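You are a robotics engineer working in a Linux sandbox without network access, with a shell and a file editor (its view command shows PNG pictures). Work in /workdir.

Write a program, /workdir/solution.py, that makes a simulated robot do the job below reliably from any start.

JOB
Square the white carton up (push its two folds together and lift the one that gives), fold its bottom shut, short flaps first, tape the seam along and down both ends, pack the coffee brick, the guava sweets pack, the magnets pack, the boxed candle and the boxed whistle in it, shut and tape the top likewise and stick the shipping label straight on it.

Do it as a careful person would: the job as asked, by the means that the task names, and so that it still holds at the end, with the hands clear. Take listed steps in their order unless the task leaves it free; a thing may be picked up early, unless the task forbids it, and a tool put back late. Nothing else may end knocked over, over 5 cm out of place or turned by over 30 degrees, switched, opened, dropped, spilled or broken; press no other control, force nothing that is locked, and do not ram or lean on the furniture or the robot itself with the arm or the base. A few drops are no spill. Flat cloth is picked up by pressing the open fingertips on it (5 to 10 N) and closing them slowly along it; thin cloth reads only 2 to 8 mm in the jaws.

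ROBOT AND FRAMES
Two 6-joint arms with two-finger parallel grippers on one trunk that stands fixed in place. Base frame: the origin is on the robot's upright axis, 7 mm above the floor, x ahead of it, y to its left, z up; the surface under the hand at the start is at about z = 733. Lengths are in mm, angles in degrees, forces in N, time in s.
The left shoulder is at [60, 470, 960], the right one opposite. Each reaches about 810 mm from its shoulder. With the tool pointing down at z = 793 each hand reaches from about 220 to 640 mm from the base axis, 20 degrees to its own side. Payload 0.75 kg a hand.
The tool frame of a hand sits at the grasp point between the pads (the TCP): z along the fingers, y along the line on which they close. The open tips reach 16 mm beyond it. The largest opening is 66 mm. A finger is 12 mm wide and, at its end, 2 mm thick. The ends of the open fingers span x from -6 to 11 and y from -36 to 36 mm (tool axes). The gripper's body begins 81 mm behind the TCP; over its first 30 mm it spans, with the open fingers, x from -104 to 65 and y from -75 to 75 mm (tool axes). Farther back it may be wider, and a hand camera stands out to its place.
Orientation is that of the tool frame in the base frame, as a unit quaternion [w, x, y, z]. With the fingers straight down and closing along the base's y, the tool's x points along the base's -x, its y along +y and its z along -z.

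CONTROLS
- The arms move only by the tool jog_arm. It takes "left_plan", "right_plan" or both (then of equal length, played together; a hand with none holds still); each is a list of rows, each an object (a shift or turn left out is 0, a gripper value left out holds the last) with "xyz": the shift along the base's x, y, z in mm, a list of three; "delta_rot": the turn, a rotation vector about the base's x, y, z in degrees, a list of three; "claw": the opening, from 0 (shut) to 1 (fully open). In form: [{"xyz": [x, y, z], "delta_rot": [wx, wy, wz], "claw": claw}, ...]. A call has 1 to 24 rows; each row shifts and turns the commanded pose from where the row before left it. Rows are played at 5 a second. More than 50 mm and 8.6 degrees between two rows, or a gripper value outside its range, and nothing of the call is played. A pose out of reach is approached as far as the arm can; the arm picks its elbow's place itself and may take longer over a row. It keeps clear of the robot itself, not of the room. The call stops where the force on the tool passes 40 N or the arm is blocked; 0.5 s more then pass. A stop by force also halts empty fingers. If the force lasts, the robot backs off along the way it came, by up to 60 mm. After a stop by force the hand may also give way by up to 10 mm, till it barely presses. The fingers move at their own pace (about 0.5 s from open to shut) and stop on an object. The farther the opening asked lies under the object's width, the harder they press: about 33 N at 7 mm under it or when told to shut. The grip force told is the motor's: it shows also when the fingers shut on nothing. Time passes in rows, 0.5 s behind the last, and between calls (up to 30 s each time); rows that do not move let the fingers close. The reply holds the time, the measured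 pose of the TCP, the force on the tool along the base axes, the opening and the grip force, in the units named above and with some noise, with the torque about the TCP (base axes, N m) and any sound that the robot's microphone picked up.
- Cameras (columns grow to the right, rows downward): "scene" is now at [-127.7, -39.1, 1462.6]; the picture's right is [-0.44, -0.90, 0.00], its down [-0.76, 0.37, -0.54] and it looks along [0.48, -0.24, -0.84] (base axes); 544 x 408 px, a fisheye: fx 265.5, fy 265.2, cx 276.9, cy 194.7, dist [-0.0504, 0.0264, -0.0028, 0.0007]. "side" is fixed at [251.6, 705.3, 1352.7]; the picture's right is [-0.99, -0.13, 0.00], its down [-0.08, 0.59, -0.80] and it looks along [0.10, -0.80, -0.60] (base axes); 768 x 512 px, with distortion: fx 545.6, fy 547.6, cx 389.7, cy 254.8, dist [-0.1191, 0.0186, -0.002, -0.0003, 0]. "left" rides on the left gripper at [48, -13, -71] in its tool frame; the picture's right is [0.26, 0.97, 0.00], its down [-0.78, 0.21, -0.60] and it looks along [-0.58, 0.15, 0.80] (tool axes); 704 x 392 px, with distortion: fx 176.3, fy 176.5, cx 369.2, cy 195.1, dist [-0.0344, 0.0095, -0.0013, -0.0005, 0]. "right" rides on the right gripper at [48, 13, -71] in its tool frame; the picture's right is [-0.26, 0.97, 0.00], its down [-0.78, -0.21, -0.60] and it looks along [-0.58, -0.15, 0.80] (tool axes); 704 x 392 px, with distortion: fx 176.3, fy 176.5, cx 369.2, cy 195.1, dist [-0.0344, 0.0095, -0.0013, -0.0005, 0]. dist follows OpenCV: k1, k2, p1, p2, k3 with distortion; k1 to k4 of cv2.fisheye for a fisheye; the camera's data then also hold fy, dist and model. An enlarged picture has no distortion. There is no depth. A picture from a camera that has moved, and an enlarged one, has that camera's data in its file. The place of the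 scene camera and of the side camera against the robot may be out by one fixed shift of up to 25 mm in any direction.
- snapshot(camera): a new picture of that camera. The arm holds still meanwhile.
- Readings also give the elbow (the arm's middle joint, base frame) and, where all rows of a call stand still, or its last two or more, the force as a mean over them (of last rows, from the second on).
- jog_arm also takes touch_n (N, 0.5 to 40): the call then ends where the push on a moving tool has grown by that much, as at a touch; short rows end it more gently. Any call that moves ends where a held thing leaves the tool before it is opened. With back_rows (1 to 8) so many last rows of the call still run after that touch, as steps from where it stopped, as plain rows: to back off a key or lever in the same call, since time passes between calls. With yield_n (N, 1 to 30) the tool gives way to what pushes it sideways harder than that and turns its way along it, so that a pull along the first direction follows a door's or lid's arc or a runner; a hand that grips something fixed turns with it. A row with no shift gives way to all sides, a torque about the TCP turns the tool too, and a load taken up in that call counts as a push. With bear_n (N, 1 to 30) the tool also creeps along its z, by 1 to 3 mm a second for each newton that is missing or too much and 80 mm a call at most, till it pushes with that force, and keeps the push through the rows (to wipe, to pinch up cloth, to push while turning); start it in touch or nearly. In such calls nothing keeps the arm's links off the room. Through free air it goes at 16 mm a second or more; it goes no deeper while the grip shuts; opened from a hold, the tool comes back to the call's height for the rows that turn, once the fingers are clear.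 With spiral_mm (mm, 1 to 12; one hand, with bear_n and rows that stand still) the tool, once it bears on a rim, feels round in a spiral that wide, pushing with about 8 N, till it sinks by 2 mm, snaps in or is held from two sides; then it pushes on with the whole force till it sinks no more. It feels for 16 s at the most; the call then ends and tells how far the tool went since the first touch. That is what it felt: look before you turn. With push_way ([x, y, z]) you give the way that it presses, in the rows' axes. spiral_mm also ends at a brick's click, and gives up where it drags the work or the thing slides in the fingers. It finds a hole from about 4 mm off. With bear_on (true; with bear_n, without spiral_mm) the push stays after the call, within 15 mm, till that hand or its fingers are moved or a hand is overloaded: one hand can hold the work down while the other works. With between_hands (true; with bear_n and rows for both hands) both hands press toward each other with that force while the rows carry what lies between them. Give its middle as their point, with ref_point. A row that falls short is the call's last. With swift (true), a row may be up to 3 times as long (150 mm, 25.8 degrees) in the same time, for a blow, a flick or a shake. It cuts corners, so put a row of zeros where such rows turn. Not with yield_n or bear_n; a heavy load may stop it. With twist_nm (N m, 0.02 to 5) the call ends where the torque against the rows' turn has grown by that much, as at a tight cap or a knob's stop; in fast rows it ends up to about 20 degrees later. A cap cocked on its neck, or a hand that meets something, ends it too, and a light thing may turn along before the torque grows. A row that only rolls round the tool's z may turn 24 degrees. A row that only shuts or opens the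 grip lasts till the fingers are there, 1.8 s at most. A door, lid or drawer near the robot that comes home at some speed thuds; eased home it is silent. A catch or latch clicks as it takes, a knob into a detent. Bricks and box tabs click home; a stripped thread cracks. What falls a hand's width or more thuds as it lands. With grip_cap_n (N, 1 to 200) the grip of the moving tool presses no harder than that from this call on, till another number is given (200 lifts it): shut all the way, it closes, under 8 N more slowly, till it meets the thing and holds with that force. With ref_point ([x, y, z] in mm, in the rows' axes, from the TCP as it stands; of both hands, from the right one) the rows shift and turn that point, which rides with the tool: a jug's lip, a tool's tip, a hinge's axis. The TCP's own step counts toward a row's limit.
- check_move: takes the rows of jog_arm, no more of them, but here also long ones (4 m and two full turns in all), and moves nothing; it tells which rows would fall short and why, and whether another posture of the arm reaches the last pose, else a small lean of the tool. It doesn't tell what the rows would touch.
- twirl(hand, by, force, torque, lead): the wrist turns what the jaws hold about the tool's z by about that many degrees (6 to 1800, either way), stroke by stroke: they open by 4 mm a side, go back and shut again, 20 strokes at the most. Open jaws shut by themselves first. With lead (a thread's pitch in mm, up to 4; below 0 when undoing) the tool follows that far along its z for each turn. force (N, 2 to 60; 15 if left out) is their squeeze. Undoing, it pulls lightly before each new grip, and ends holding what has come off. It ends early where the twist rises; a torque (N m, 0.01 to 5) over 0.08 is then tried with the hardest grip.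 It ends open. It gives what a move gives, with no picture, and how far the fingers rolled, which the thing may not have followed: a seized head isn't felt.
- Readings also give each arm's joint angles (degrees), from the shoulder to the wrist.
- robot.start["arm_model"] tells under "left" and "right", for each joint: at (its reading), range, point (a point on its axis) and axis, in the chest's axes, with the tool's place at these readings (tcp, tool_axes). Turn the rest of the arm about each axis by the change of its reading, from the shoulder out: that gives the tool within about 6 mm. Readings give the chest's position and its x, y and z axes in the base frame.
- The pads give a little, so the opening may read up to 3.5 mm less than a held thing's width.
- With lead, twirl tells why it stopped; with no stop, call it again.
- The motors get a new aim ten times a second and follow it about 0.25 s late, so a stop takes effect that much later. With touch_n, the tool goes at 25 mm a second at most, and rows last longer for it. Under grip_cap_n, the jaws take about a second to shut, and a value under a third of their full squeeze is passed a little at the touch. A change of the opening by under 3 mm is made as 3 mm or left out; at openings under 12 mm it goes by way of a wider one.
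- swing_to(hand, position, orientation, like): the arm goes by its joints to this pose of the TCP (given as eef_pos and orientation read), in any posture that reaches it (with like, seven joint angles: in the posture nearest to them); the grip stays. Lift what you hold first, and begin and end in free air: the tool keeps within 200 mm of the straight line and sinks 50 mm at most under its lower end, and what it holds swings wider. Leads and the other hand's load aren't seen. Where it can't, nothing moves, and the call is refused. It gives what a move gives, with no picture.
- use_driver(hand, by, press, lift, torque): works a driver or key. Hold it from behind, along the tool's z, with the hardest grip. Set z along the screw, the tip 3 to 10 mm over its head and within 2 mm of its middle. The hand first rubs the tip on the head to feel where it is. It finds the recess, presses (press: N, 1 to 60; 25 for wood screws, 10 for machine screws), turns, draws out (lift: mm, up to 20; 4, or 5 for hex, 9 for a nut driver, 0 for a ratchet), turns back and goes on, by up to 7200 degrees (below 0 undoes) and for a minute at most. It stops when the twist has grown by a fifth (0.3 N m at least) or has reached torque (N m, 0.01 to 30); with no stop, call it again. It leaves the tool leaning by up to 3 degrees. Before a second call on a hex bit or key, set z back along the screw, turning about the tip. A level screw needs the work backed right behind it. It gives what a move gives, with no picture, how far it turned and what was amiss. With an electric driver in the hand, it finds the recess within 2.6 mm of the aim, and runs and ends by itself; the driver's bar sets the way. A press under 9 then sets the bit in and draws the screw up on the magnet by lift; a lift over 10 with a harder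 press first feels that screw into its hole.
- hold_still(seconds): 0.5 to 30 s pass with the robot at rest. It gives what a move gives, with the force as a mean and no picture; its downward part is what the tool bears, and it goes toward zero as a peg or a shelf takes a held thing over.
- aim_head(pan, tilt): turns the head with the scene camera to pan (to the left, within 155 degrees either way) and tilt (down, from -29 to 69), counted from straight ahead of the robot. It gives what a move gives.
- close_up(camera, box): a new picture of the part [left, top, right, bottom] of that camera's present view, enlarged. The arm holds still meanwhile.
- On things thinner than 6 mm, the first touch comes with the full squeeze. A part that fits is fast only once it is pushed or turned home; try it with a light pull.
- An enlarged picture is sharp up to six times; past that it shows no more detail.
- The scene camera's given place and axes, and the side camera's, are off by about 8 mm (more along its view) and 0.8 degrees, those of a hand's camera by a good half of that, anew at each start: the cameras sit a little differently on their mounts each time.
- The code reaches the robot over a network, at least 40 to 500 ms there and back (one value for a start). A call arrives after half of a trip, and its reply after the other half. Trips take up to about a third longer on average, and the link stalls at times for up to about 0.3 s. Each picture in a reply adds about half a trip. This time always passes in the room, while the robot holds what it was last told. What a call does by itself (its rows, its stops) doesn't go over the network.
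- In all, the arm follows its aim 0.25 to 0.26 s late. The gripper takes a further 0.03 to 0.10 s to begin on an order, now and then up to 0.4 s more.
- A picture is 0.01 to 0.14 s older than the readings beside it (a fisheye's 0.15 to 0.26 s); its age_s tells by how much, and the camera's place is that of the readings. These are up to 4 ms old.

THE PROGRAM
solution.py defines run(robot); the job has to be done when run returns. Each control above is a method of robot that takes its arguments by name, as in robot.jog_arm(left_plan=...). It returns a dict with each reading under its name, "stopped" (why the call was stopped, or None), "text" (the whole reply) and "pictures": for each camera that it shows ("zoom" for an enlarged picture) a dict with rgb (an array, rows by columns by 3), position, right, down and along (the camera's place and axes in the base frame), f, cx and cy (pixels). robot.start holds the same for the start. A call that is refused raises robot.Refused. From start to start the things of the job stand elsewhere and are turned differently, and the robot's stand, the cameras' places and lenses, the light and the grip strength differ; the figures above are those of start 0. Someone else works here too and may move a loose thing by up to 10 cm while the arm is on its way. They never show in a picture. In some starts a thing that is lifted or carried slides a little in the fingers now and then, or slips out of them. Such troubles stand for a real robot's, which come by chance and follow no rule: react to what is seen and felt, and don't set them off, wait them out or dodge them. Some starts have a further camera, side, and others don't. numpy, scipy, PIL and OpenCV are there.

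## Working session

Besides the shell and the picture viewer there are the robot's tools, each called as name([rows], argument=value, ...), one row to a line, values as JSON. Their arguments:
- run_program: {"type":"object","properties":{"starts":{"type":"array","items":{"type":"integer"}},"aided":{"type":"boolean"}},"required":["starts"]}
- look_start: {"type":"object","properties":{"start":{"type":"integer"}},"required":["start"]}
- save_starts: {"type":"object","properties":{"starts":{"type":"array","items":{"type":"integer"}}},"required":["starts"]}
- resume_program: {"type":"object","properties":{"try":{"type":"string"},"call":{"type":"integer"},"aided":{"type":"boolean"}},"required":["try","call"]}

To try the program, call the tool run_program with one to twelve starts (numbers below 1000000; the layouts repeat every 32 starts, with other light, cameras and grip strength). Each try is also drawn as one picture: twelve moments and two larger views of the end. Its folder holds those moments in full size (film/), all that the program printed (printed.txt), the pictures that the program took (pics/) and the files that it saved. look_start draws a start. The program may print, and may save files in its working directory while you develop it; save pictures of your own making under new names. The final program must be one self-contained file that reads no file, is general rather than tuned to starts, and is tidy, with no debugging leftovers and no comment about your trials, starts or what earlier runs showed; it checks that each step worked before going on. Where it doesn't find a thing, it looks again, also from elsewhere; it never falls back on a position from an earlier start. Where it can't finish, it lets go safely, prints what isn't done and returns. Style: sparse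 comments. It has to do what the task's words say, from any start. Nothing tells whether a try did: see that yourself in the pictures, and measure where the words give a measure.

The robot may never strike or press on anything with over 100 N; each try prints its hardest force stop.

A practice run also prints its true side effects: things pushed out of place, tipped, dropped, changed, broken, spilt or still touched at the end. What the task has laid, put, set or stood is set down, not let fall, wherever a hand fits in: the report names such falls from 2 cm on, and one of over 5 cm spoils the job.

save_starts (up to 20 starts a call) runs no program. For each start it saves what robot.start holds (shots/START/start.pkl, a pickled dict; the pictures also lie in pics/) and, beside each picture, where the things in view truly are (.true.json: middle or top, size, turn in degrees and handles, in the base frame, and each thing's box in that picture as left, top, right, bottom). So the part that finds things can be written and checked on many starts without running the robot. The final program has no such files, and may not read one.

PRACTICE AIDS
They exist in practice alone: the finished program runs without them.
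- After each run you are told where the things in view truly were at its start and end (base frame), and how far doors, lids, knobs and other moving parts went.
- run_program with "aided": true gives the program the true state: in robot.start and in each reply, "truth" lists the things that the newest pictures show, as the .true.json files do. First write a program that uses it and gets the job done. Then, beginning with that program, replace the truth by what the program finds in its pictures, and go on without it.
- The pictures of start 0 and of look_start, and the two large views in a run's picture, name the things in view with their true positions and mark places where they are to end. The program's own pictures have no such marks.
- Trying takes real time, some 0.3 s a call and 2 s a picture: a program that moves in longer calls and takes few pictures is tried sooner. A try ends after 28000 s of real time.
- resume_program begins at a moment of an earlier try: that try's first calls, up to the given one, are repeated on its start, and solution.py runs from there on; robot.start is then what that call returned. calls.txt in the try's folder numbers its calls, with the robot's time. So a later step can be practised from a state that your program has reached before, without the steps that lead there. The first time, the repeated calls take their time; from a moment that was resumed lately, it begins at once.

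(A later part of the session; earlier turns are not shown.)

```bash
cd /workdir && wc -l src/* && cat tools/l.sh && cat tools/fromck.py && cat src/u_main.py
```

```text
   129 src/a_geometry.py
   303 src/b_arm.py
    82 src/c_camera.py
   158 src/d_calib.py
   214 src/e_room.py
   166 src/f_fit.py
   172 src/g_sight.py
    54 src/l_places.py
   258 src/m_job.py
   108 src/n_square.py
   188 src/o_carry.py
   114 src/p_flaps.py
   342 src/r_tape.py
   270 src/s_pack.py
    95 src/t_label.py
   146 src/u_main.py
  2799 total
#!/bin/bash
# l.sh run from to
awk -v a=$2 -v b=$3 '$1>=a && $1<=b' /workdir/runs/$1/log.txt | grep -vE "${X:-easiest|see_label|see_gun|TEXT..stopped}" | sed -E 's/ t[0-9]+//; s/np.float64//g; s/ \(the readings.*one//' | cut -c1-${W:-140}
# exec; job=ck('101_start87','room') gives a job on the fake robot
exec(open('/workdir/tools/dryall.py').read().split("def one")[0])
def ck(run,name):
    global SPY
    SPY=Fake(); SPY.T={}; _LOG.clear(); st=loads(open(sorted(glob.glob(f'/workdir/runs/{run}/ck_{name}_*'))[0],'rb').read())
    while len(st)!=3 or not hasattr(st[1],'things'): st=next(s for s in st if isinstance(s,tuple))
    real=st[1]; job=mk(int(run.split('start')[1])%32)
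    vars(job).update({k:v for k,v in vars(real).items() if k!='body'})
    for a,r in zip(job.body.arms,real.body.arms): a.error=r.error
    job.body.call('x'); return job
# ---------------------------------------------------------------- the job


def survey(job):
    job.survey()
    choose_places(job)


def open_carton(job):
    if lying(job.carton) and (abs(job.skew) > 12 or max(job.upper[0], job.lower[0]) < 20):
        bring(job, slide_carton, job.places["squaring"], 16)
        square_up(job)


def stand_up(job):
    open_carton(job)
    if lying(job.carton):
        lift_carton(job, job.places["work"])


def shut_flaps(job):
    work = job.places["work"]
    if job.lower.any() and job.upper.max() < 15:
        bring(job, drag_open_carton, work, 14)
    if job.upper.min() < CREASED:
        return_gun(job)
        bring(job, lift_carton, work, 32)
        fold_flaps(job)
    if distance_from(job.carton, work + TAPING_SHIFT) > 55:
        return_gun(job)
        bring(job, slide_carton, work, 22)


def tape_seam(job):
    left, right = job.body.arms
    if not job.tape_laid:
        if not job.gun_held:
            ready_gun(job, 70)
        shut_flaps(job)
        if not job.gun_held:
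            pick_gun(job)
        if right.load and right.width > DEEP_WIDTH:
            pass_gun(job)
        if left.load:
            take_gun_deep(job)
        lay_tape(job)
        job.tape_laid = True
    return_gun(job)
    face_ends(job)
    taped, job.tape_laid = seam_is_taped(job), False
    if not taped:
        raise Failed("the tape does not cover the seam and both ends")


def fill(job):
    """What only the right hand reaches is packed with the carton on that side."""
    for place in "packing", "work", "packing":
        if left_to_pack(job):
            bring(job, drag_open_carton, job.places[place], 35)
        for _ in range(15):
            if not (left_to_pack(job) and pack_one(job)):
                break
    if left_to_pack(job):
        name = left_to_pack(job)[0]
        drag_thing(job, name)  # so that the next try finds it handier
        raise Failed(f"no hand can take the {name} to the carton")


def stick_label(job):
    if job.label_grip is None:
        take_label(job)
    if not job.label_laid:
        lay_label(job)
    press_label(job)
    job.park()
    label = job.see_stuck_label()
    if abs(heading(label[:3, 0])) > 12 or abs(label[1, 3]) + LABEL_SIZE[1] / 2 > HALF_WIDTH + 3:
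        raise Failed("the label does not lie straight on the lid")


def tidy_up(job):
    return_gun(job)
    ready_gun(job, 35)
    job.park()


STEPS = {"find the things": survey, "make room": make_room, "square the carton up": open_carton, "stand it up": stand_up,
         "fold its bottom shut": shut_flaps, "tape its bottom": tape_seam, "turn it over": turn_over, "pack it": fill,
         "fold its top shut": shut_flaps, "tape its top": tape_seam, "stick the label on": stick_label, "put the tape gun back": tidy_up}


def let_go(job):
    """Frees the hands that hold nothing aloft, and backs them off."""
    body = job.body
    body.call("hold_still", seconds=1)
    for arm in body.arms:
        if arm.opening > 0 or arm.width < 6 and (job.label_grip is None or job.label_laid):
            arm.held, arm.load, arm.bends = Arm.held, None, Arm.bends
        if not len(arm.held) and joint_distance(arm.aim, PARKED) > 10:
            body.grip(arm, 55 if 1 < arm.width < 6 else min(arm.width + 12, OPENING))
            any(succeeds(partial(body.line, arm, T, step=12)) for T in (backed(arm.target, 60), shifted(arm.target, 60 * Z)))


def recover(job):
    let_go(job)
    with suppress(Failed):
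        job.see_carton(by=fit_flaps)
    if job.carried and len(job.carried[1].held):
        put(job, *job.carried, job.things[job.carried[0]][0], 70)
    job.carried = None
    job.park()
    job.look_round()


def attempt(job, step, tries=12):
    for k in range(tries):
        try:
            if k:
                recover(job)
            if k % 4 == 3:  # a fresh grip may do better
                return_gun(job)
            return step(job)
        except Exception:
            log("TROUBLE", *last_trouble())
            if k == tries - 1:
                raise


def give_up(job):
    for action in (recover, return_gun, let_go, Job.park):
        with suppress(Exception):
            action(job)


def run(robot):
    job, to_do = None, list(STEPS)
    try:
        body = Body(robot)
        job = Job(body, calibrate(body))
        while to_do:
            attempt(job, STEPS[to_do[0]])
            del to_do[0]
    except Exception as trouble:
        if job:
            give_up(job)
        print(f"Not done: {', '.join(to_do)} ({trouble}).")
```

```bash
cd /workdir && cat src/r_tape.py
```

```text
# ---------------------------------------------------------------- taping

GUN_BOXES = [((-88, -17, 24), (128, 24, 48)), ((66, 0, 29), (176, 128, 58))]
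GUN_SPHERES = np.array([(x, -17, 29, 20) for x in range(-140, -20, 22)]
                       + [(36 + 28 * cos(a), 8 + 28 * sin(a), 29, 33) for a in range(0, 360, 60)]
                       + [(141, -52, 15, 16), (141, -52, 43, 16), (110, -40, 29, 32)])
ROLLER = vec(141, -52, 29)
ROLLER_RADIUS = 12.0
DEEP_WIDTH = 19.5  # the fingers are hollow behind their pads


def handle_grip(x, z, slant=0):
    """The tool in the gun's frame (x to the roller, z up from its side plate)."""
    return pose([x, -17, z], ry(-slant) @ rx(180)) @ pose([-3.5, 0, -6.6])


TIP_GRIP, SAGGED_GRIP, DEEP_GRIP = handle_grip(-46, 17), handle_grip(-50, 16, 47), handle_grip(-65, -28)
END_GRIP = fingertip([-120, -17, 36], np.eye(3))


def gun_spheres(*grips):
    return np.vstack([Arm.held] + [np.c_[apply(inv(grip), GUN_SPHERES[:, :3]), GUN_SPHERES[:, 3]] for grip in grips])


def hold_gun(arm, *grips):
    arm.held = gun_spheres(*grips)
    arm.load = (4, apply(inv(grips[0]), [20, -5, 25])) if grips else None


def way_to_handle(job, grip, height, asides=(0,)):
    """Joints high over a grip, and the poses from there down: ahead of the platform, as the gun needs it, and straight."""
    edge = apply(job.platform[0], job.platform[1] / 2)
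    ahead = max(0, edge[0] + 135 - grip[0, 3])

    def way(lean, aside):
        stations = (1.7, ahead, height), (1.2, ahead, 60), (1, ahead, 0), (1, 0, 0), (1.2, 0, 60)
        return [shifted(grip @ pose(R=rx(lean * k)), vec(x, aside, z)) for k, x, z in stations]

    choice, q = easiest(job.body.right, way, [(12, -12, 18, -18), asides], carton_boxes(job.carton, job.upper, job.lower), 50, enough=4)
    return q, *way(*choice)


def gun_distance(job, T):
    return norm(offset(T, job.gun_home) * [1, 1, 1, 2, 2, 2]) + 10 * acos(T[2, 2])


def gun_rests(job):
    """Free places for the tape gun that are nearer to how it lay at first than it is now, the nearest first."""
    corners, boxes = np.vstack([solid.pieces[:, 0] for solid in GUN_SOLIDS]), job.room("tape gun")[1:]
    spots = [job.gun_home[:2, 3], job.gun[:2, 3], *itertools.product(range(360, 600, 70), range(-500, 100, 90))]
    turns = [job.gun_home[:3, :3] @ rz(turn) @ rx(roll) for turn in range(0, 360, 45) for roll in (0, 30, -30, 90, -90)]
    rests = [pose([*spot, job.table + 5 - (corners @ R[2]).min()], R) for spot in spots for R in turns]
    for T in sorted(rests, key=partial(gun_distance, job)):
        centres = apply(T, GUN_SPHERES[:, :3])
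        free = gaps(centres, GUN_SPHERES[:, 3], boxes).min() > 25 and job.inland(centres[6:]).min() > 10
        if (free or T is rests[0]) and gun_distance(job, T) < 0.8 * gun_distance(job, job.gun):
            yield T


def right_gun(job):
    """Takes a fallen tape gun by whichever faces of its handle a hand gets at, and lays it down in a better way."""
    body, boxes = job.body, job.room("tape gun")

    def grip(x, roll, slant, turn, lean=0):
        return pose([x, -17, 29], rx(roll + lean) @ ry(slant) @ rz(turn) @ rx(180)) @ pose([-3.5, 0, 0])

    def way(gun, *hold):
        T = gun @ grip(*hold)
        return [backed(T, 70), T, shifted(T, 170 * Z)]

    def plans():
        choices = (-60, -85), range(0, 360, 90), (0, -25, 25, -50, 50), (0, 180), (0, -15, 15)
        roll_box = job.gun @ pose(GUN_BOXES[1][0]), vec(*GUN_BOXES[1][1])
        lifts = sorted(((np.abs(hold) @ [0.05, 0, 0.1, 0, 0.2] - min(score, 6), arm, hold, q) for arm in body.arms
                        for score, hold, q in ranked(arm, partial(way, job.gun), choices, boxes + [roll_box], 56) if score > -3), key=lambda lift: lift[0])
        for rest in gun_rests(job):
            for _, arm, hold, q in lifts[:40]:
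                if any(score > -3 and q[4] * there[4] > 0 for score, _, there in ranked(arm, partial(way, rest, *hold[:4]), [], boxes, 44)):
                    yield rest, arm, hold, q
        raise Failed("no hand gets at the fallen tape gun")

    rest, arm, hold, q = next(plans())
    log("plan gun", arm.name, hold, ii(offset(job.gun_home, job.gun)), ii(offset(job.gun_home, rest)))
    job.park(body.other(arm))
    job.fly((arm, q, 56))
    before, at, over = way(job.see_gun(arm), *hold)
    body.line(arm, before, backed(at, 35), step=15)
    body.settle(arm)
    body.line(arm, at, step=6, learn=False)
    body.grip(arm, 0, grip_cap_n=200)
    if not 15 < arm.width < 40:
        raise Failed("the tape gun's handle is not in the fingers")
    T, job.gun = grip(*hold[:4]), None
    arm.held = gun_spheres(T, T @ pose(R=ry(-47 * cos(hold[1] + hold[3]))))
    body.line(arm, over, step=10, learn=False)
    before, at, over = way(rest, *hold[:4])
    job.fly((arm, [over, at, before], None))
    with suppress(Failed):  # it may meet the table early
        body.line(arm, shifted(at, 35 * Z), step=7, learn=False)
        body.line(arm, shifted(at, 4 * Z), step=3, learn=False)
    body.play(Stroke(arm, [arm.aim] * 8, np.linspace(arm.width - 4, 46, 8)), learn=False)
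    arm.held, job.gun = Arm.held, rest
    body.line(arm, before)


def ready_gun(job, within):
    left_at, now = job.gun, job.see_gun(anywhere=True)
    if left_at is not None and gun_distance(job, left_at) < 35 and job.lies_flat(now):
        job.gun_home = now @ inv(left_at) @ job.gun_home  # it belongs where someone else may have put it since
    for _ in range(5):
        if gun_distance(job, job.gun) < within:
            return
        right_gun(job)
        job.park()
        job.see_gun(*job.body.arms, anywhere=True)
        job.see_carton(anywhere=True)
    raise Failed("the tape gun does not lie where it was")


def pick_gun(job):
    body, right = job.body, job.body.right
    right.bends = (-1,)
    job.fly((right, way_to_handle(job, job.gun @ TIP_GRIP, 230)[0], 50))
    _, high, low, clear, grip, over = way_to_handle(job, job.see_gun(right) @ TIP_GRIP, 230)
    body.line(right, over)
    body.line(right, shifted(grip, 12 * Z), step=12)
    body.settle(right)
    body.grip(right, 32)
    body.approach(right, grip, step=5)
    body.settle(right, within=6, tries=2)
    body.grip(right, 0, grip_cap_n=200)
    if not 17 < right.width < 36:
        raise Failed("the tape gun's handle is not in the fingers")
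    hold_gun(right, SAGGED_GRIP, handle_grip(-48, 16, 24), TIP_GRIP)
    body.line(right, clear, low, high, step=12)


def pass_gun(job):
    """The fingertips alone let the gun twist, so the left hand holds it while the right takes it deeper."""
    body, (left, right) = job.body, job.body.arms
    gun = upright = pose([290, min(job.carton[1, 3], -130) + 275, 1110], pointing(97, 0)) @ inv(DEEP_GRIP)
    job.fly((left, [backed(gun @ END_GRIP, 110), gun @ END_GRIP], OPENING), (right, [gun @ TIP_GRIP @ pose(R=ry(-11))], None))
    body.grip(right, 0, grip_cap_n=13)
    body.grip(right, 0, grip_cap_n=200)
    hold_gun(right, TIP_GRIP)
    body.line(right, gun @ TIP_GRIP)
    body.settle(left, right)
    gun = right.pose @ inv(job.see_held_gun(right, TIP_GRIP, (0, 20, 40, -20)))
    body.line(left, backed(gun @ END_GRIP, 45), gun @ END_GRIP, step=15)
    body.settle(left)
    body.grip(left, 0, grip_cap_n=200)
    if not 17 < left.width < 28:
        raise Failed("the left hand did not get the tape gun")
    hold_gun(left, END_GRIP)
    hold_gun(right)
    body.play(Stroke(left, [left.aim] * 3), Stroke(right, [right.aim] * 3, 55))
    if gun[2, 0] > -cos(10):
        body.line(left, upright @ END_GRIP, step=8)


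def take_gun_deep(job):
    body, (left, right) = job.body, job.body.arms
    for further in (0, 2, 4):
        gun = left.pose @ inv(job.see_held_gun(left, END_GRIP, (0, 15, -15)))
        way = [gun @ handle_grip(-73 - further, z) for z in (90, 10, -28)]  # past a post on the gun's side plate
        if norm(offset(right.pose, way[1])) > 60:
            job.fly((right, way, 50))
        body.line(right, *way[1:], step=8, width=42)
        body.settle(right, within=2.5, tries=2)
        body.grip(right, 28)
        body.line(right, gun @ DEEP_GRIP, step=5, learn=False)
        body.grip(right, 0, grip_cap_n=200)
        log("deep", right.width, ii(right.force))
        if 9 < right.width < 14 + further:
            break
        body.grip(right, 42)
    else:
        raise Failed("the right hand did not get the tape gun back")
    hold_gun(left)
    hold_gun(right, DEEP_GRIP)
    body.play(Stroke(left, [left.aim] * 3, OPENING), Stroke(right, [right.aim] * 3))
    body.line(left, backed(left.target, 105))


def press_seam(job, course):
    """The open left hand comes down astride the seam, and slides the carton till the right hand can follow a course over its lid."""
    body, (left, right) = job.body, job.body.arms

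    def burden(away, margin=7):
        path = right.track(through([right.target] + [shifted(job.lid, away) @ shifted(T, margin * X) for T in course]))
        return np.inf if path is None else max(right.burden(path[-1]), SAFE_BURDEN)

    def cost(away):
        room = min(distance_between(box, taping_area(job, place_of(job.carton) + away)) for box in job.fixtures())
        beyond_left = left.track(between(left.target, shifted(left.target, away + 30 * Z))) is None
        return burden(away) + max(10 - room, 0) / 20 + beyond_left + norm(away) / 400

    def at(z):
        between_edges = FLAP / 2 * (sin(job.upper[3]) - sin(job.upper[1]))
        return job.lid @ fingertip([60, between_edges * (z > 0), z], pointing(180, 58))

    job.fly((left, [at(95), at(0)], OPENING))
    job.see_carton()
    body.line(left, at(80))
    body.settle(left)
    body.line(left, at(25), step=8, learn=False)
    body.line(left, at(0), step=6, push=pushing(-12 * Z))
    job.upper = np.full(4, 89.0 + sealed(job.upper))
    away = (job.places["work"] - place_of(job.carton)) * [1, 1, 0]
    away *= norm(away) > 25
    for _ in range(4):
        away = min((away - by * job.lid[:3, 0] for by in range(0, 90, 8)), key=cost)
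        if norm(away) < 3:
            break
        start = left.pose
        body.line(left, shifted(left.target, away), step=6, push=pushing(4 * unit(away) - 12 * Z))
        job.carton, away = shifted(job.carton, (left.pose - start)[:3, 3]), 0 * away
    job.see_carton(left, by=fit_flaps)
    log("SLID", ii(place_of(job.carton) - job.places["work"]), burden(0, 0))
    if job.upper.min() < 75:
        raise Failed("a flap stands open beside the hand")
    if burden(0, margin=0) == np.inf:
        raise Failed("the tape gun does not reach along the seam")


def lay_tape(job):
    body, (left, right) = job.body, job.body.arms
    lid, grip, wall = moved_to(job.lid, job.places["work"]), DEEP_GRIP, HALF_LENGTH + BOARD / 2 + ROLLER_RADIUS

    def at(x, z, lean):
        return lid @ pose([x, 0, z], ry(lean) @ axes(Y, -X)) @ pose(-ROLLER) @ grip

    def roll(*places, push=None, step=4):
        push = push and pushing(lid[:3, :3] @ vec(push[0], 0, push[1]), apply(inv(grip), ROLLER))
        heard = body.line(right, *[at(*place) for place in places], step=step, push=push, learn=False)
        trace_gun(job, grip)
        return heard

    def corner(head, pitch, turn, z=0):
        return job.lid @ fingertip([100, -62, z], pointing(head, pitch, turn))

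    def sight():
        """Under a load the handle rocks about its length, so that turn is not made up for."""
        body.settle(right, tries=3)
        with suppress(Failed):
            seen = job.see_held_gun(right, grip)
            return pose(ROLLER, rx(1 - offset(DEEP_GRIP, seen)[3])) @ pose(-ROLLER) @ seen
        return grip

    course = [(-wall - 50, 90, -15), (-wall - 15, -55, -20), (-wall, 25, 0), (100, 12, 10), (wall + 12, 22, 40), (wall + 6, -12, 50)]
    job.fly((right, [at(*place) for place in course], None))
    press_seam(job, [inv(lid) @ at(*place) for place in course])
    lid = job.lid
    roll((-wall - 35, 40, -20), (-wall - 25, -55, -20), step=15)
    for force in (7, 9, 12):
        grip = sight()
        roll((-wall - 2, -55, -20))
        if "rip" in roll(*[(-wall + 8, -55, -20)] * 4, (-wall + 8, -22, -20), push=(force, 0)):
            break
        roll((-wall - 25, -22, -20), (-wall - 25, -55, -20), step=8)
    else:
        raise Failed("the tape does not stick to the carton")
    on_the_way = roll((-wall + 8, -8, -20), push=(force, 0))
    on_the_way += roll((-wall - 4, 0, -20), (-wall - 2, 28, -10), (-106, 26, 5), step=6)
    grip = sight()
    roll((-106, 12, 5), step=3)
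    for force in 7, 10, 13:
        roll(*[(-106, 12, 5)] * 3, push=(0, -force))
        if right.force[2] > 3:
            break
    on_the_way += roll((-35, 12, 5), push=(0, -force), step=5)
    body.line(left, shifted(left.target, lid[:3, :3] @ vec(40, 0, 50)))
    sweep = right.track(through([right.target] + [at(*place) for place in course[3:]], 40, 14))
    choice, q = easiest(left, lambda *c: [corner(*c, 30), corner(*c)], [(100, 115, 130, 145), (20, 35), (-40, 0)],
                        job.room("carton"), 0, [arm_spheres(right, q, 20) for q in sweep],
                        carton_boxes(job.carton, job.upper, job.lower))
    job.fly((left, q, 0))
    body.line(left, corner(*choice), step=6, learn=False)
    body.play(stroke(left, [corner(*choice)] * 2, push=pushing(-12 * Z)))
    on_the_way += roll((100, 12, 10), (120, 12, 20), push=(0, -force), step=7)
    lid = lid @ pose(-5 * Y)  # on this wall the gun twists toward the robot
    roll((120, 22, 20), *course[4:], step=6)
    heard, x = "", wall
    while heard.count("rip") < 2 and "snap" not in heard and x > wall - 20:  # no harder than it takes, or the gun twists off the seam
        rips = heard.count("rip")
        heard += roll((x, -12, 50), (x, -18 - 24 * rips, 50), push=(-4, 0), step=3)
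        x -= 3 if heard.count("rip") == rips else 2
    for lean, force in (50, 3), (38, 4), (28, 5), (28, 9), (18, 9):
        if "snap" not in heard:
            heard += roll((x, -42, lean), push=(-force, 0))
    roll((wall + 25, -42, 30), (wall + 25, 70, 10), step=10)
    body.line(left, corner(*choice, 40))
    if "snap" in on_the_way:
        raise Failed("the tape tore")


def return_gun(job):
    body, right = job.body, job.body.right
    if body.left.load:
        take_gun_deep(job)
    if not right.load:
        return
    grip = job.gun_home @ DEEP_GRIP
    q, high, low, clear, down, over = way_to_handle(job, shifted(grip, (job.table + TIP + 4 - grip[2, 3]) * Z), 200, (0, -12, -24))
    hold_gun(right, DEEP_GRIP, handle_grip(-65, -28, 25) if right.width < DEEP_WIDTH else SAGGED_GRIP)
    job.fly((right, q, None))
    body.line(right, low, shifted(clear, 20 * Z), step=9)
    hold_gun(right)
    job.gun, right.bends = shifted(job.gun_home, (down - grip)[1, 3] * Y), Arm.bends
    with suppress(Failed):  # it may meet the table early
        body.line(right, clear, down, step=4, learn=False)
    body.play(Stroke(right, [right.aim] * 16, np.repeat([13, 16, 19, 22, 25, 28, 36, 44], 2)), learn=False)
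    body.line(right, over, high)
    job.see_gun(anywhere=True)


def face_ends(job):
    def facing(arm, roll, aside):
        return [job.lid @ pose(HALF_LENGTH * arm.side * X, rz(aside)) @ pose([108 * arm.side, 0, 80], pointing(90 + 90 * arm.side, 50, roll))]

    choices = (0, 90, 180, -90), (0, 25, -25)
    job.fly(*[(a, easiest(a, partial(facing, a), choices, job.room(), OPENING)[1], OPENING) for a in job.body.arms])


def seam_is_taped(job):
    """Even where it glares, tape is browner than the board beside it."""
    job.see_carton()
    pictures = [job.look(camera, "tape", apply(job.lid, box_corners([290, 130, 120]))) for camera in CAMERAS]
    stretches = [((x, 0, 1), (x + 14, 0, 1)) for x in np.linspace(-114, 100, 12)]
    stretches += [((x, 0, z), (x, 0, z - 18)) for x in (-HALF_LENGTH - 4, HALF_LENGTH + 4) for z in (-12, -32)]

    def contrast(picture, stretch):
        points = apply(job.lid, np.linspace(*stretch, 6)[:, None] + np.outer([-10, 10, -44, 44], rz(-job.skew) @ Y))
        red, _, blue = np.float32(picture.sample(points)).T
        brown = np.median((red - blue) / (red + blue + 20), 1)
        return (brown[:2].mean() - brown[2:].mean()) * (picture.hidden(points + 8 * Z).mean() < 0.3)

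    trace_tape(job, pictures, [[contrast(picture, stretch) for stretch in stretches] for picture in pictures])
    covered = [max(contrast(picture, stretch) for picture in pictures) > 0.15 for stretch in stretches]
    if all(covered[:-4]):
        job.upper = np.full(4, 90.0)
    return all(covered)
```

```bash
cd /workdir && cat src/t_label.py src/o_carry.py
```

```text
# ---------------------------------------------------------------- the label

LABEL_SPOT = vec(0, 36, 0)
LABEL_PINCH = vec(-44, 0, 0)
LABEL_DROOP = 37
LABEL_CHOICES = (0, 10, -10), (22, 30), (90, -90)


def label_pinch(label, head, pitch, roll):
    """The way to the label's overhanging end, and the way on which it peels off."""
    grip = label @ fingertip(LABEL_PINCH, pointing(head, pitch, roll))
    return [shifted(grip, -back * label[:3, 0]) for back in (40, 24, 0)] + [shifted(backed(grip, 45), 75 * Z)]


def dab(lid, x, z, lean):
    return lid @ fingertip(LABEL_SPOT + [x, 0, z], pointing(180, lean))


def dabs(lid, lean):
    return [dab(lid, x, z, lean) for x, z in ((45, 40), (45, 0), (-48, 0), (-48, 30))]


def way_to_label(job, place):
    """Score, choice and joints of the best pinch from which the label gets onto the carton at this place."""
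    (left, right), lid = job.body.arms, moved_to(job.lid, place)
    boxes = job.room("carton", "label") + carton_boxes(moved_to(job.carton, place), job.upper, job.lower)
    ways = []
    for score, choice, q in ranked(right, partial(label_pinch, job.label), LABEL_CHOICES, boxes, 36):
        laid = [label_pinch(lid @ pose(LABEL_SPOT + by), *choice)[2] for by in ((16, 0, 100), (0, 0, 0), (-160, 0, 100))]
        if right.joints(laid, np.sign(q[4])) is not None and entry(left, dabs(shifted(lid, vec(12, -25, 0)), 45)) is not None:
            ways.append((min(score, 12) - abs(choice[0]) / 3 - distance_from(job.carton, place) / 100, choice, q))
    return max(ways, key=lambda way: way[0], default=(-99, None, None))


def take_label(job):
    body, (left, right) = job.body, job.body.arms
    x, y, head = place_of(job.carton)
    places = [(x, y, head)] + [(job.places["packing"][0] + 15, y, head) for y in range(-80, 131, 30)]
    bring(job, slide_carton, max(places, key=lambda place: way_to_label(job, place)[0]), 25)
    job.park(left)
    _, choice, q = way_to_label(job, place_of(job.carton))
    log("plan label", ii(place_of(job.carton)), _, choice)
    job.fly((right, q, 36))
    *before, grip, off = label_pinch(job.see_label(right), *choice)
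    for T in *before, grip:
        body.line(right, T, step=6)
        body.settle(right)
    body.grip(right, 0, grip_cap_n=200)
    job.label_grip = inv(job.label) @ grip
    right.held = np.c_[apply(inv(job.label_grip), [(-15, 0, -15), (15, 0, -35)]), (42, 42)]
    body.line(right, off, step=5, learn=False)


def over_spot(job, back, height):
    return job.lid @ pose(LABEL_SPOT + [back, 0, height]) @ job.label_grip


def lay_label(job):
    """The label's free end meets the lid first; the hand keeps hold of the other."""
    body, right, at = job.body, job.body.right, partial(over_spot, job)
    job.see_carton()
    job.fly((right, [at(-160, 100), at(16, 100), at(0, 5), at(-50, 10)], None))
    body.settle(right)
    if not succeeds(job.see_held_label) and succeeds(job.see_label):
        job.label_grip = None
        raise Failed("the label stayed on its feeder")
    body.line(right, at(16, 100), at(16, 80), step=10)
    body.settle(right)
    job.label_laid, right.held = True, Arm.held
    body.line(right, at(16, 55), at(9, 40), at(3, 20), at(0, 7), step=4, learn=False)
    trace_label(job, "laid")


def press_label(job):
    """In dabs, since wiping would drag the carton along."""
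    body, (left, right) = job.body, job.body.arms
    (lean,), q = easiest(left, partial(dabs, job.lid), [(45, 55, 65)], job.room("carton"), 44)
    at = partial(dab, job.lid, lean=lean)

    def press(x):
        body.line(left, shifted(left.target, 12 * Z), at(x, 12), at(x, 0), step=7, learn=False)
        body.play(stroke(left, [at(x, 0)] * 2, push=pushing(-8 * Z)))

    job.fly((left, q, 44))
    press(45)
    press(22)
    if not right.opening:
        body.line(right, over_spot(job, 0, 9), learn=False)
        body.grip(right, 8)
        body.line(right, over_spot(job, -32, 10), step=4, learn=False)
        body.line(right, over_spot(job, -100, 80))
    for x in (0, -24, -48):
        press(x)
    body.line(left, at(-48, 30))
    trace_label(job, "done")
# ---------------------------------------------------------------- moving the carton

LYING, STANDING, UPRIGHT = HALF_WIDTH + BOARD / 2, HALF_HEIGHT + FLAP, HALF_HEIGHT + BOARD / 2


def carton_pose(x, y, z, head, roll=0):
    return pose([x, y, z], rz(head) @ rx(roll))


def place_of(C):
    return vec(*C[:2, 3], heading(C[:3, 0]))


def moved_to(C, place):
    return pose([*place[:2], C[2, 3]], rz(place[2] - heading(C[:3, 0])) @ C[:3, :3])


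def distance_from(C, place):
    return norm(offset(C, moved_to(C, place)) * [1, 1, 0, 0, 0, 4])


def wall_grip(C, side, spot, turn, off=0):
    """Both fingertips on an end wall. They hold only when the fingers are nearly square to it."""
    R = C[:3, :3] @ rx(turn) @ axes(-side * X, -side * Y)
    return fingertip(apply(C, [side * (HALF_LENGTH + BOARD + off), *spot]), R @ ry(-9 * R[2, 0]))


def carry_course(table, start, goal):
    height = table + 215 if start[4] != goal[4] else goal[2] + 20
    corners = [start, [*start[:2], height, *start[3:]], [*goal[:2], height, *goal[3:]], goal + 15 * np.eye(5)[2], goal]
    course = [start]
    for a, b, pace in zip(corners, np.array(corners[1:]), (1, 1.4, 1, 0.25)):
        course += list(np.linspace(a, b, int(max(norm((b - a)[:3]) / 16, norm((b - a)[3:]) / 5) / pace) + 2)[1:])
    return [carton_pose(*state) for state in course]


def carry(job, goal, spot, opening):
    """Lifts the carton by its end walls and sets it down at goal (x, y, z, heading, roll)."""
    body, C = job.body, job.carton

    def plan():
        return carry_course(job.table, vec(*C[:3, 3], heading(C[:3, 0]), 90 * round(C[2, 1])), vec(*goal))

    def both(poses, offs=None):
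        body.play(*[stroke(a, [wall_grip(T, a.side, spot, turns[a], off) for T in poses for off in offs or [0]],
                           push=None if offs else [pushing(-11 * a.side * T[:3, 0]) for T in poses]) for a in body.arms], learn=False)

    course, turns, entries = plan(), {}, []
    for arm in body.arms:
        def way(turn):
            return [wall_grip(C, arm.side, spot, turn, 30)] + [wall_grip(T, arm.side, spot, turn) for T in course[::-3][::-1]]
        (turns[arm],), q = easiest(arm, way, [range(0, 360, 15)], job.room("carton"), opening)
        entries.append((arm, q, opening))
    job.fly(*entries)
    C = job.see_carton()
    course = plan()
    both([C], (30, 30))
    body.settle(*body.arms, within=2.5)
    both([C], (24, 18, 12, 8, 4, 0))
    both([C] + course)
    job.carton = course[-1]
    both(course[-1:], (0, 5, 12, 20, 30))
    if lying(job.see_carton(anywhere=True, by=search_carton)) != lying(course[-1]):
        raise Failed("the carton did not turn with the hands")


def lift_carton(job, place):
    """Sets the carton on end; if it lies, with its creased flap up."""
    x, y, head = place
    if lying(job.carton):
        carry(job, [x, y, job.table + STANDING, head - 2, -180 * job.lower.any()], (4, 0), OPENING)
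    else:
        carry(job, [x, y, job.carton[2, 3], head, 0], (0, 10), 50)


def turn_over(job):
    x, y, head = job.places["packing"]
    if not lying(job.carton) and not job.lower.any():
        bring(job, slide_carton, job.places["work"] + TAPING_SHIFT, 55)
        carry(job, [x, y, job.table + LYING, head, -90], (-40, 5), 50)
    if lying(job.carton):
        bring(job, slide_carton, job.places["packing"], 70)
        carry(job, [x + 10, y, job.table + (STANDING if job.lower.any() else UPRIGHT), head, -180], (-40, -26), 50)
    if not job.lower.any():
        raise Failed("the carton does not stand on its bottom")


def rim_pinch(side, lean, turn, height=0):
    """The fingers on either face of an upright long flap, from above and clear of the short one."""
    along = min(100, HALF_LENGTH - 30 * sin(lean) / cos(lean))
    return fingertip([side * along, side * HALF_WIDTH, STANDING - 24 + height], ry(side * lean) @ rz(turn) @ DOWN)


def drag_open_carton(job, place):
    body, C = job.body, job.carton
    holds, entries = {}, []
    for arm in body.arms:
        def way(*hold):
            pinch = rim_pinch(arm.side, *hold)
            return from_above(C @ pinch, 50) + from_above(moved_to(C, place) @ pinch, 55)[::-1]
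        hold, q = easiest(arm, way, [(15, 30, 45, 58), (0, 180)], job.room("carton"), 50)
        holds[arm] = partial(rim_pinch, arm.side, *hold)
        entries.append((arm, q, 50))
    job.fly(*entries)
    C = job.see_carton()
    course = [C] + between(C, moved_to(C, place), 8, 1.5)
    body.lines(*[(a, C @ holds[a]()) for a in body.arms], step=12)
    body.play(*[Stroke(a, [a.aim] * 4, 0) for a in body.arms], learn=False, grip_cap_n=200)
    if min(a.width for a in body.arms) < 1:
        raise Failed("a hand missed the carton's flap")
    body.play(*[stroke(a, [T @ holds[a]() for T in course]) for a in body.arms], learn=False)
    job.carton = course[-1]
    body.play(*[Stroke(a, [a.aim] * 3, 50) for a in body.arms], learn=False)
    body.lines(*[(a, job.carton @ holds[a](55)) for a in body.arms], step=15)


def press_and_slide(body, ways, force):
    """Each arm's way leads down onto a thing, along the table and up again."""
    body.play(*[stroke(a, between(a.target, shifted(w[1], 15 * Z), 12) + through(from_above(w[1], 15), 4)) for a, w in ways.items()], learn=False)
    body.play(*[Stroke(a, [a.aim] * 2, push=pushing(-force * Z)) for a in ways])
    goals = {a: nudged(a.pose, offset(w[1], w[2])) for a, w in ways.items()}
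    for _ in range(4):
        short = {a: offset(a.pose, goals[a]) * [1, 1, 0, 0, 0, 1] for a in ways}
        rows = int(max(map(norm, short.values())) / 7 + 0.5)
        paths = {a: a.track([nudged(a.target, short[a] * k) for k in np.linspace(0, 1, rows + 1)]) for a in ways}
        if not rows or any(path is None for path in paths.values()):
            break
        body.play(*[Stroke(a, paths[a], push=pushing(-force * Z)) for a in ways])
    body.lines(*[(a, w[3]) for a, w in ways.items()])


def slide_carton(job, place):
    """The hands press on the flat or the shut carton and take it along. It takes both to turn it."""
    body, C = job.body, job.carton
    flat, boxes = job.skew > 45, job.room("carton")[1:]
    top = job.table + 10 if flat else C[2, 3] + (LYING if lying(C) else UPRIGHT)
    force, half, turns, rise = (12, 170, range(0, 360, 45), 45) if flat else (10 + 6 * job.lower.any(), 100, (0, 180), 85)

    def way(goal, along, turn, lean):
        press = fingertip([along, 0, 0], rz(turn) @ ry(lean) @ DOWN)
        start, end = [carton_pose(*at[:2], top, at[2]) @ press for at in (place_of(C), goal)]
        return from_above(start, rise) + from_above(end, rise)[::-1]

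    def ways_for(arm, goal, spots):
        return [(score - abs(choice[1] - spots[0]) / 15, arm, choice, q)
                for score, choice, q in ranked(arm, way, ([goal], spots, turns, (-10, 10)), boxes, OPENING)]

    def worth(ways):
        spheres = [arm_spheres(arm, q, OPENING) for _, arm, _, q in ways]
        return min([way[0] for way in ways] + [gap_between(*pair)[0] - 15 for pair in itertools.combinations(spheres, 2)], default=-99)

    def turning_to(x, y, _):
        return itertools.product(*[ways_for(a, (x, y, place[2]), a.side * half * vec(0.8, 1)) for a in body.arms])

    def shifting_to(x, y, _):
        return ([way] for a in body.arms for way in ways_for(a, (x, y, here[2]), (0, -40, 40, -80, 80)))

    def plans():
        if abs(place[2] - here[2]) > 2:
            yield turning_to(*place)
        if abs(place[2] - here[2]) > 5 and not flat:
            yield turning_to(*here)
            yield shifting_to(job.places["work"][0] - 10, -70, 0)
        yield shifting_to(*place)
        yield shifting_to(*(here + place) / 2)

    here = place_of(C)
    ways = next((ways for ways in (max(plan, key=worth, default=[]) for plan in plans()) if worth(ways) > -16 + 7 * len(ways)), None)
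    if not ways:
        raise Failed("no hand reaches to slide the carton")
    log("plan slide", [(w[1].name, round(w[0]), w[2]) for w in ways])
    entries = {arm: q for _, arm, _, q in ways}
    job.fly(*[(a, entries.get(a, PARKED), OPENING) for a in body.arms])
    C = job.see_carton()
    body.lines(*[(arm, way(*choice)[0]) for _, arm, choice, _ in ways])
    body.settle(*entries, within=2.5)
    press_and_slide(body, {arm: way(*choice) for _, arm, choice, _ in ways}, force)
    job.carton = moved_to(C, ways[0][2][0])


def bring(job, move, place, within):
    for _ in range(4):
        if distance_from(job.carton, place) <= within:
            return
        move(job, place)
        job.see_carton(anywhere=True)
    if distance_from(job.carton, place) > 2 * within:
        raise Failed("the carton does not come to its place")
```

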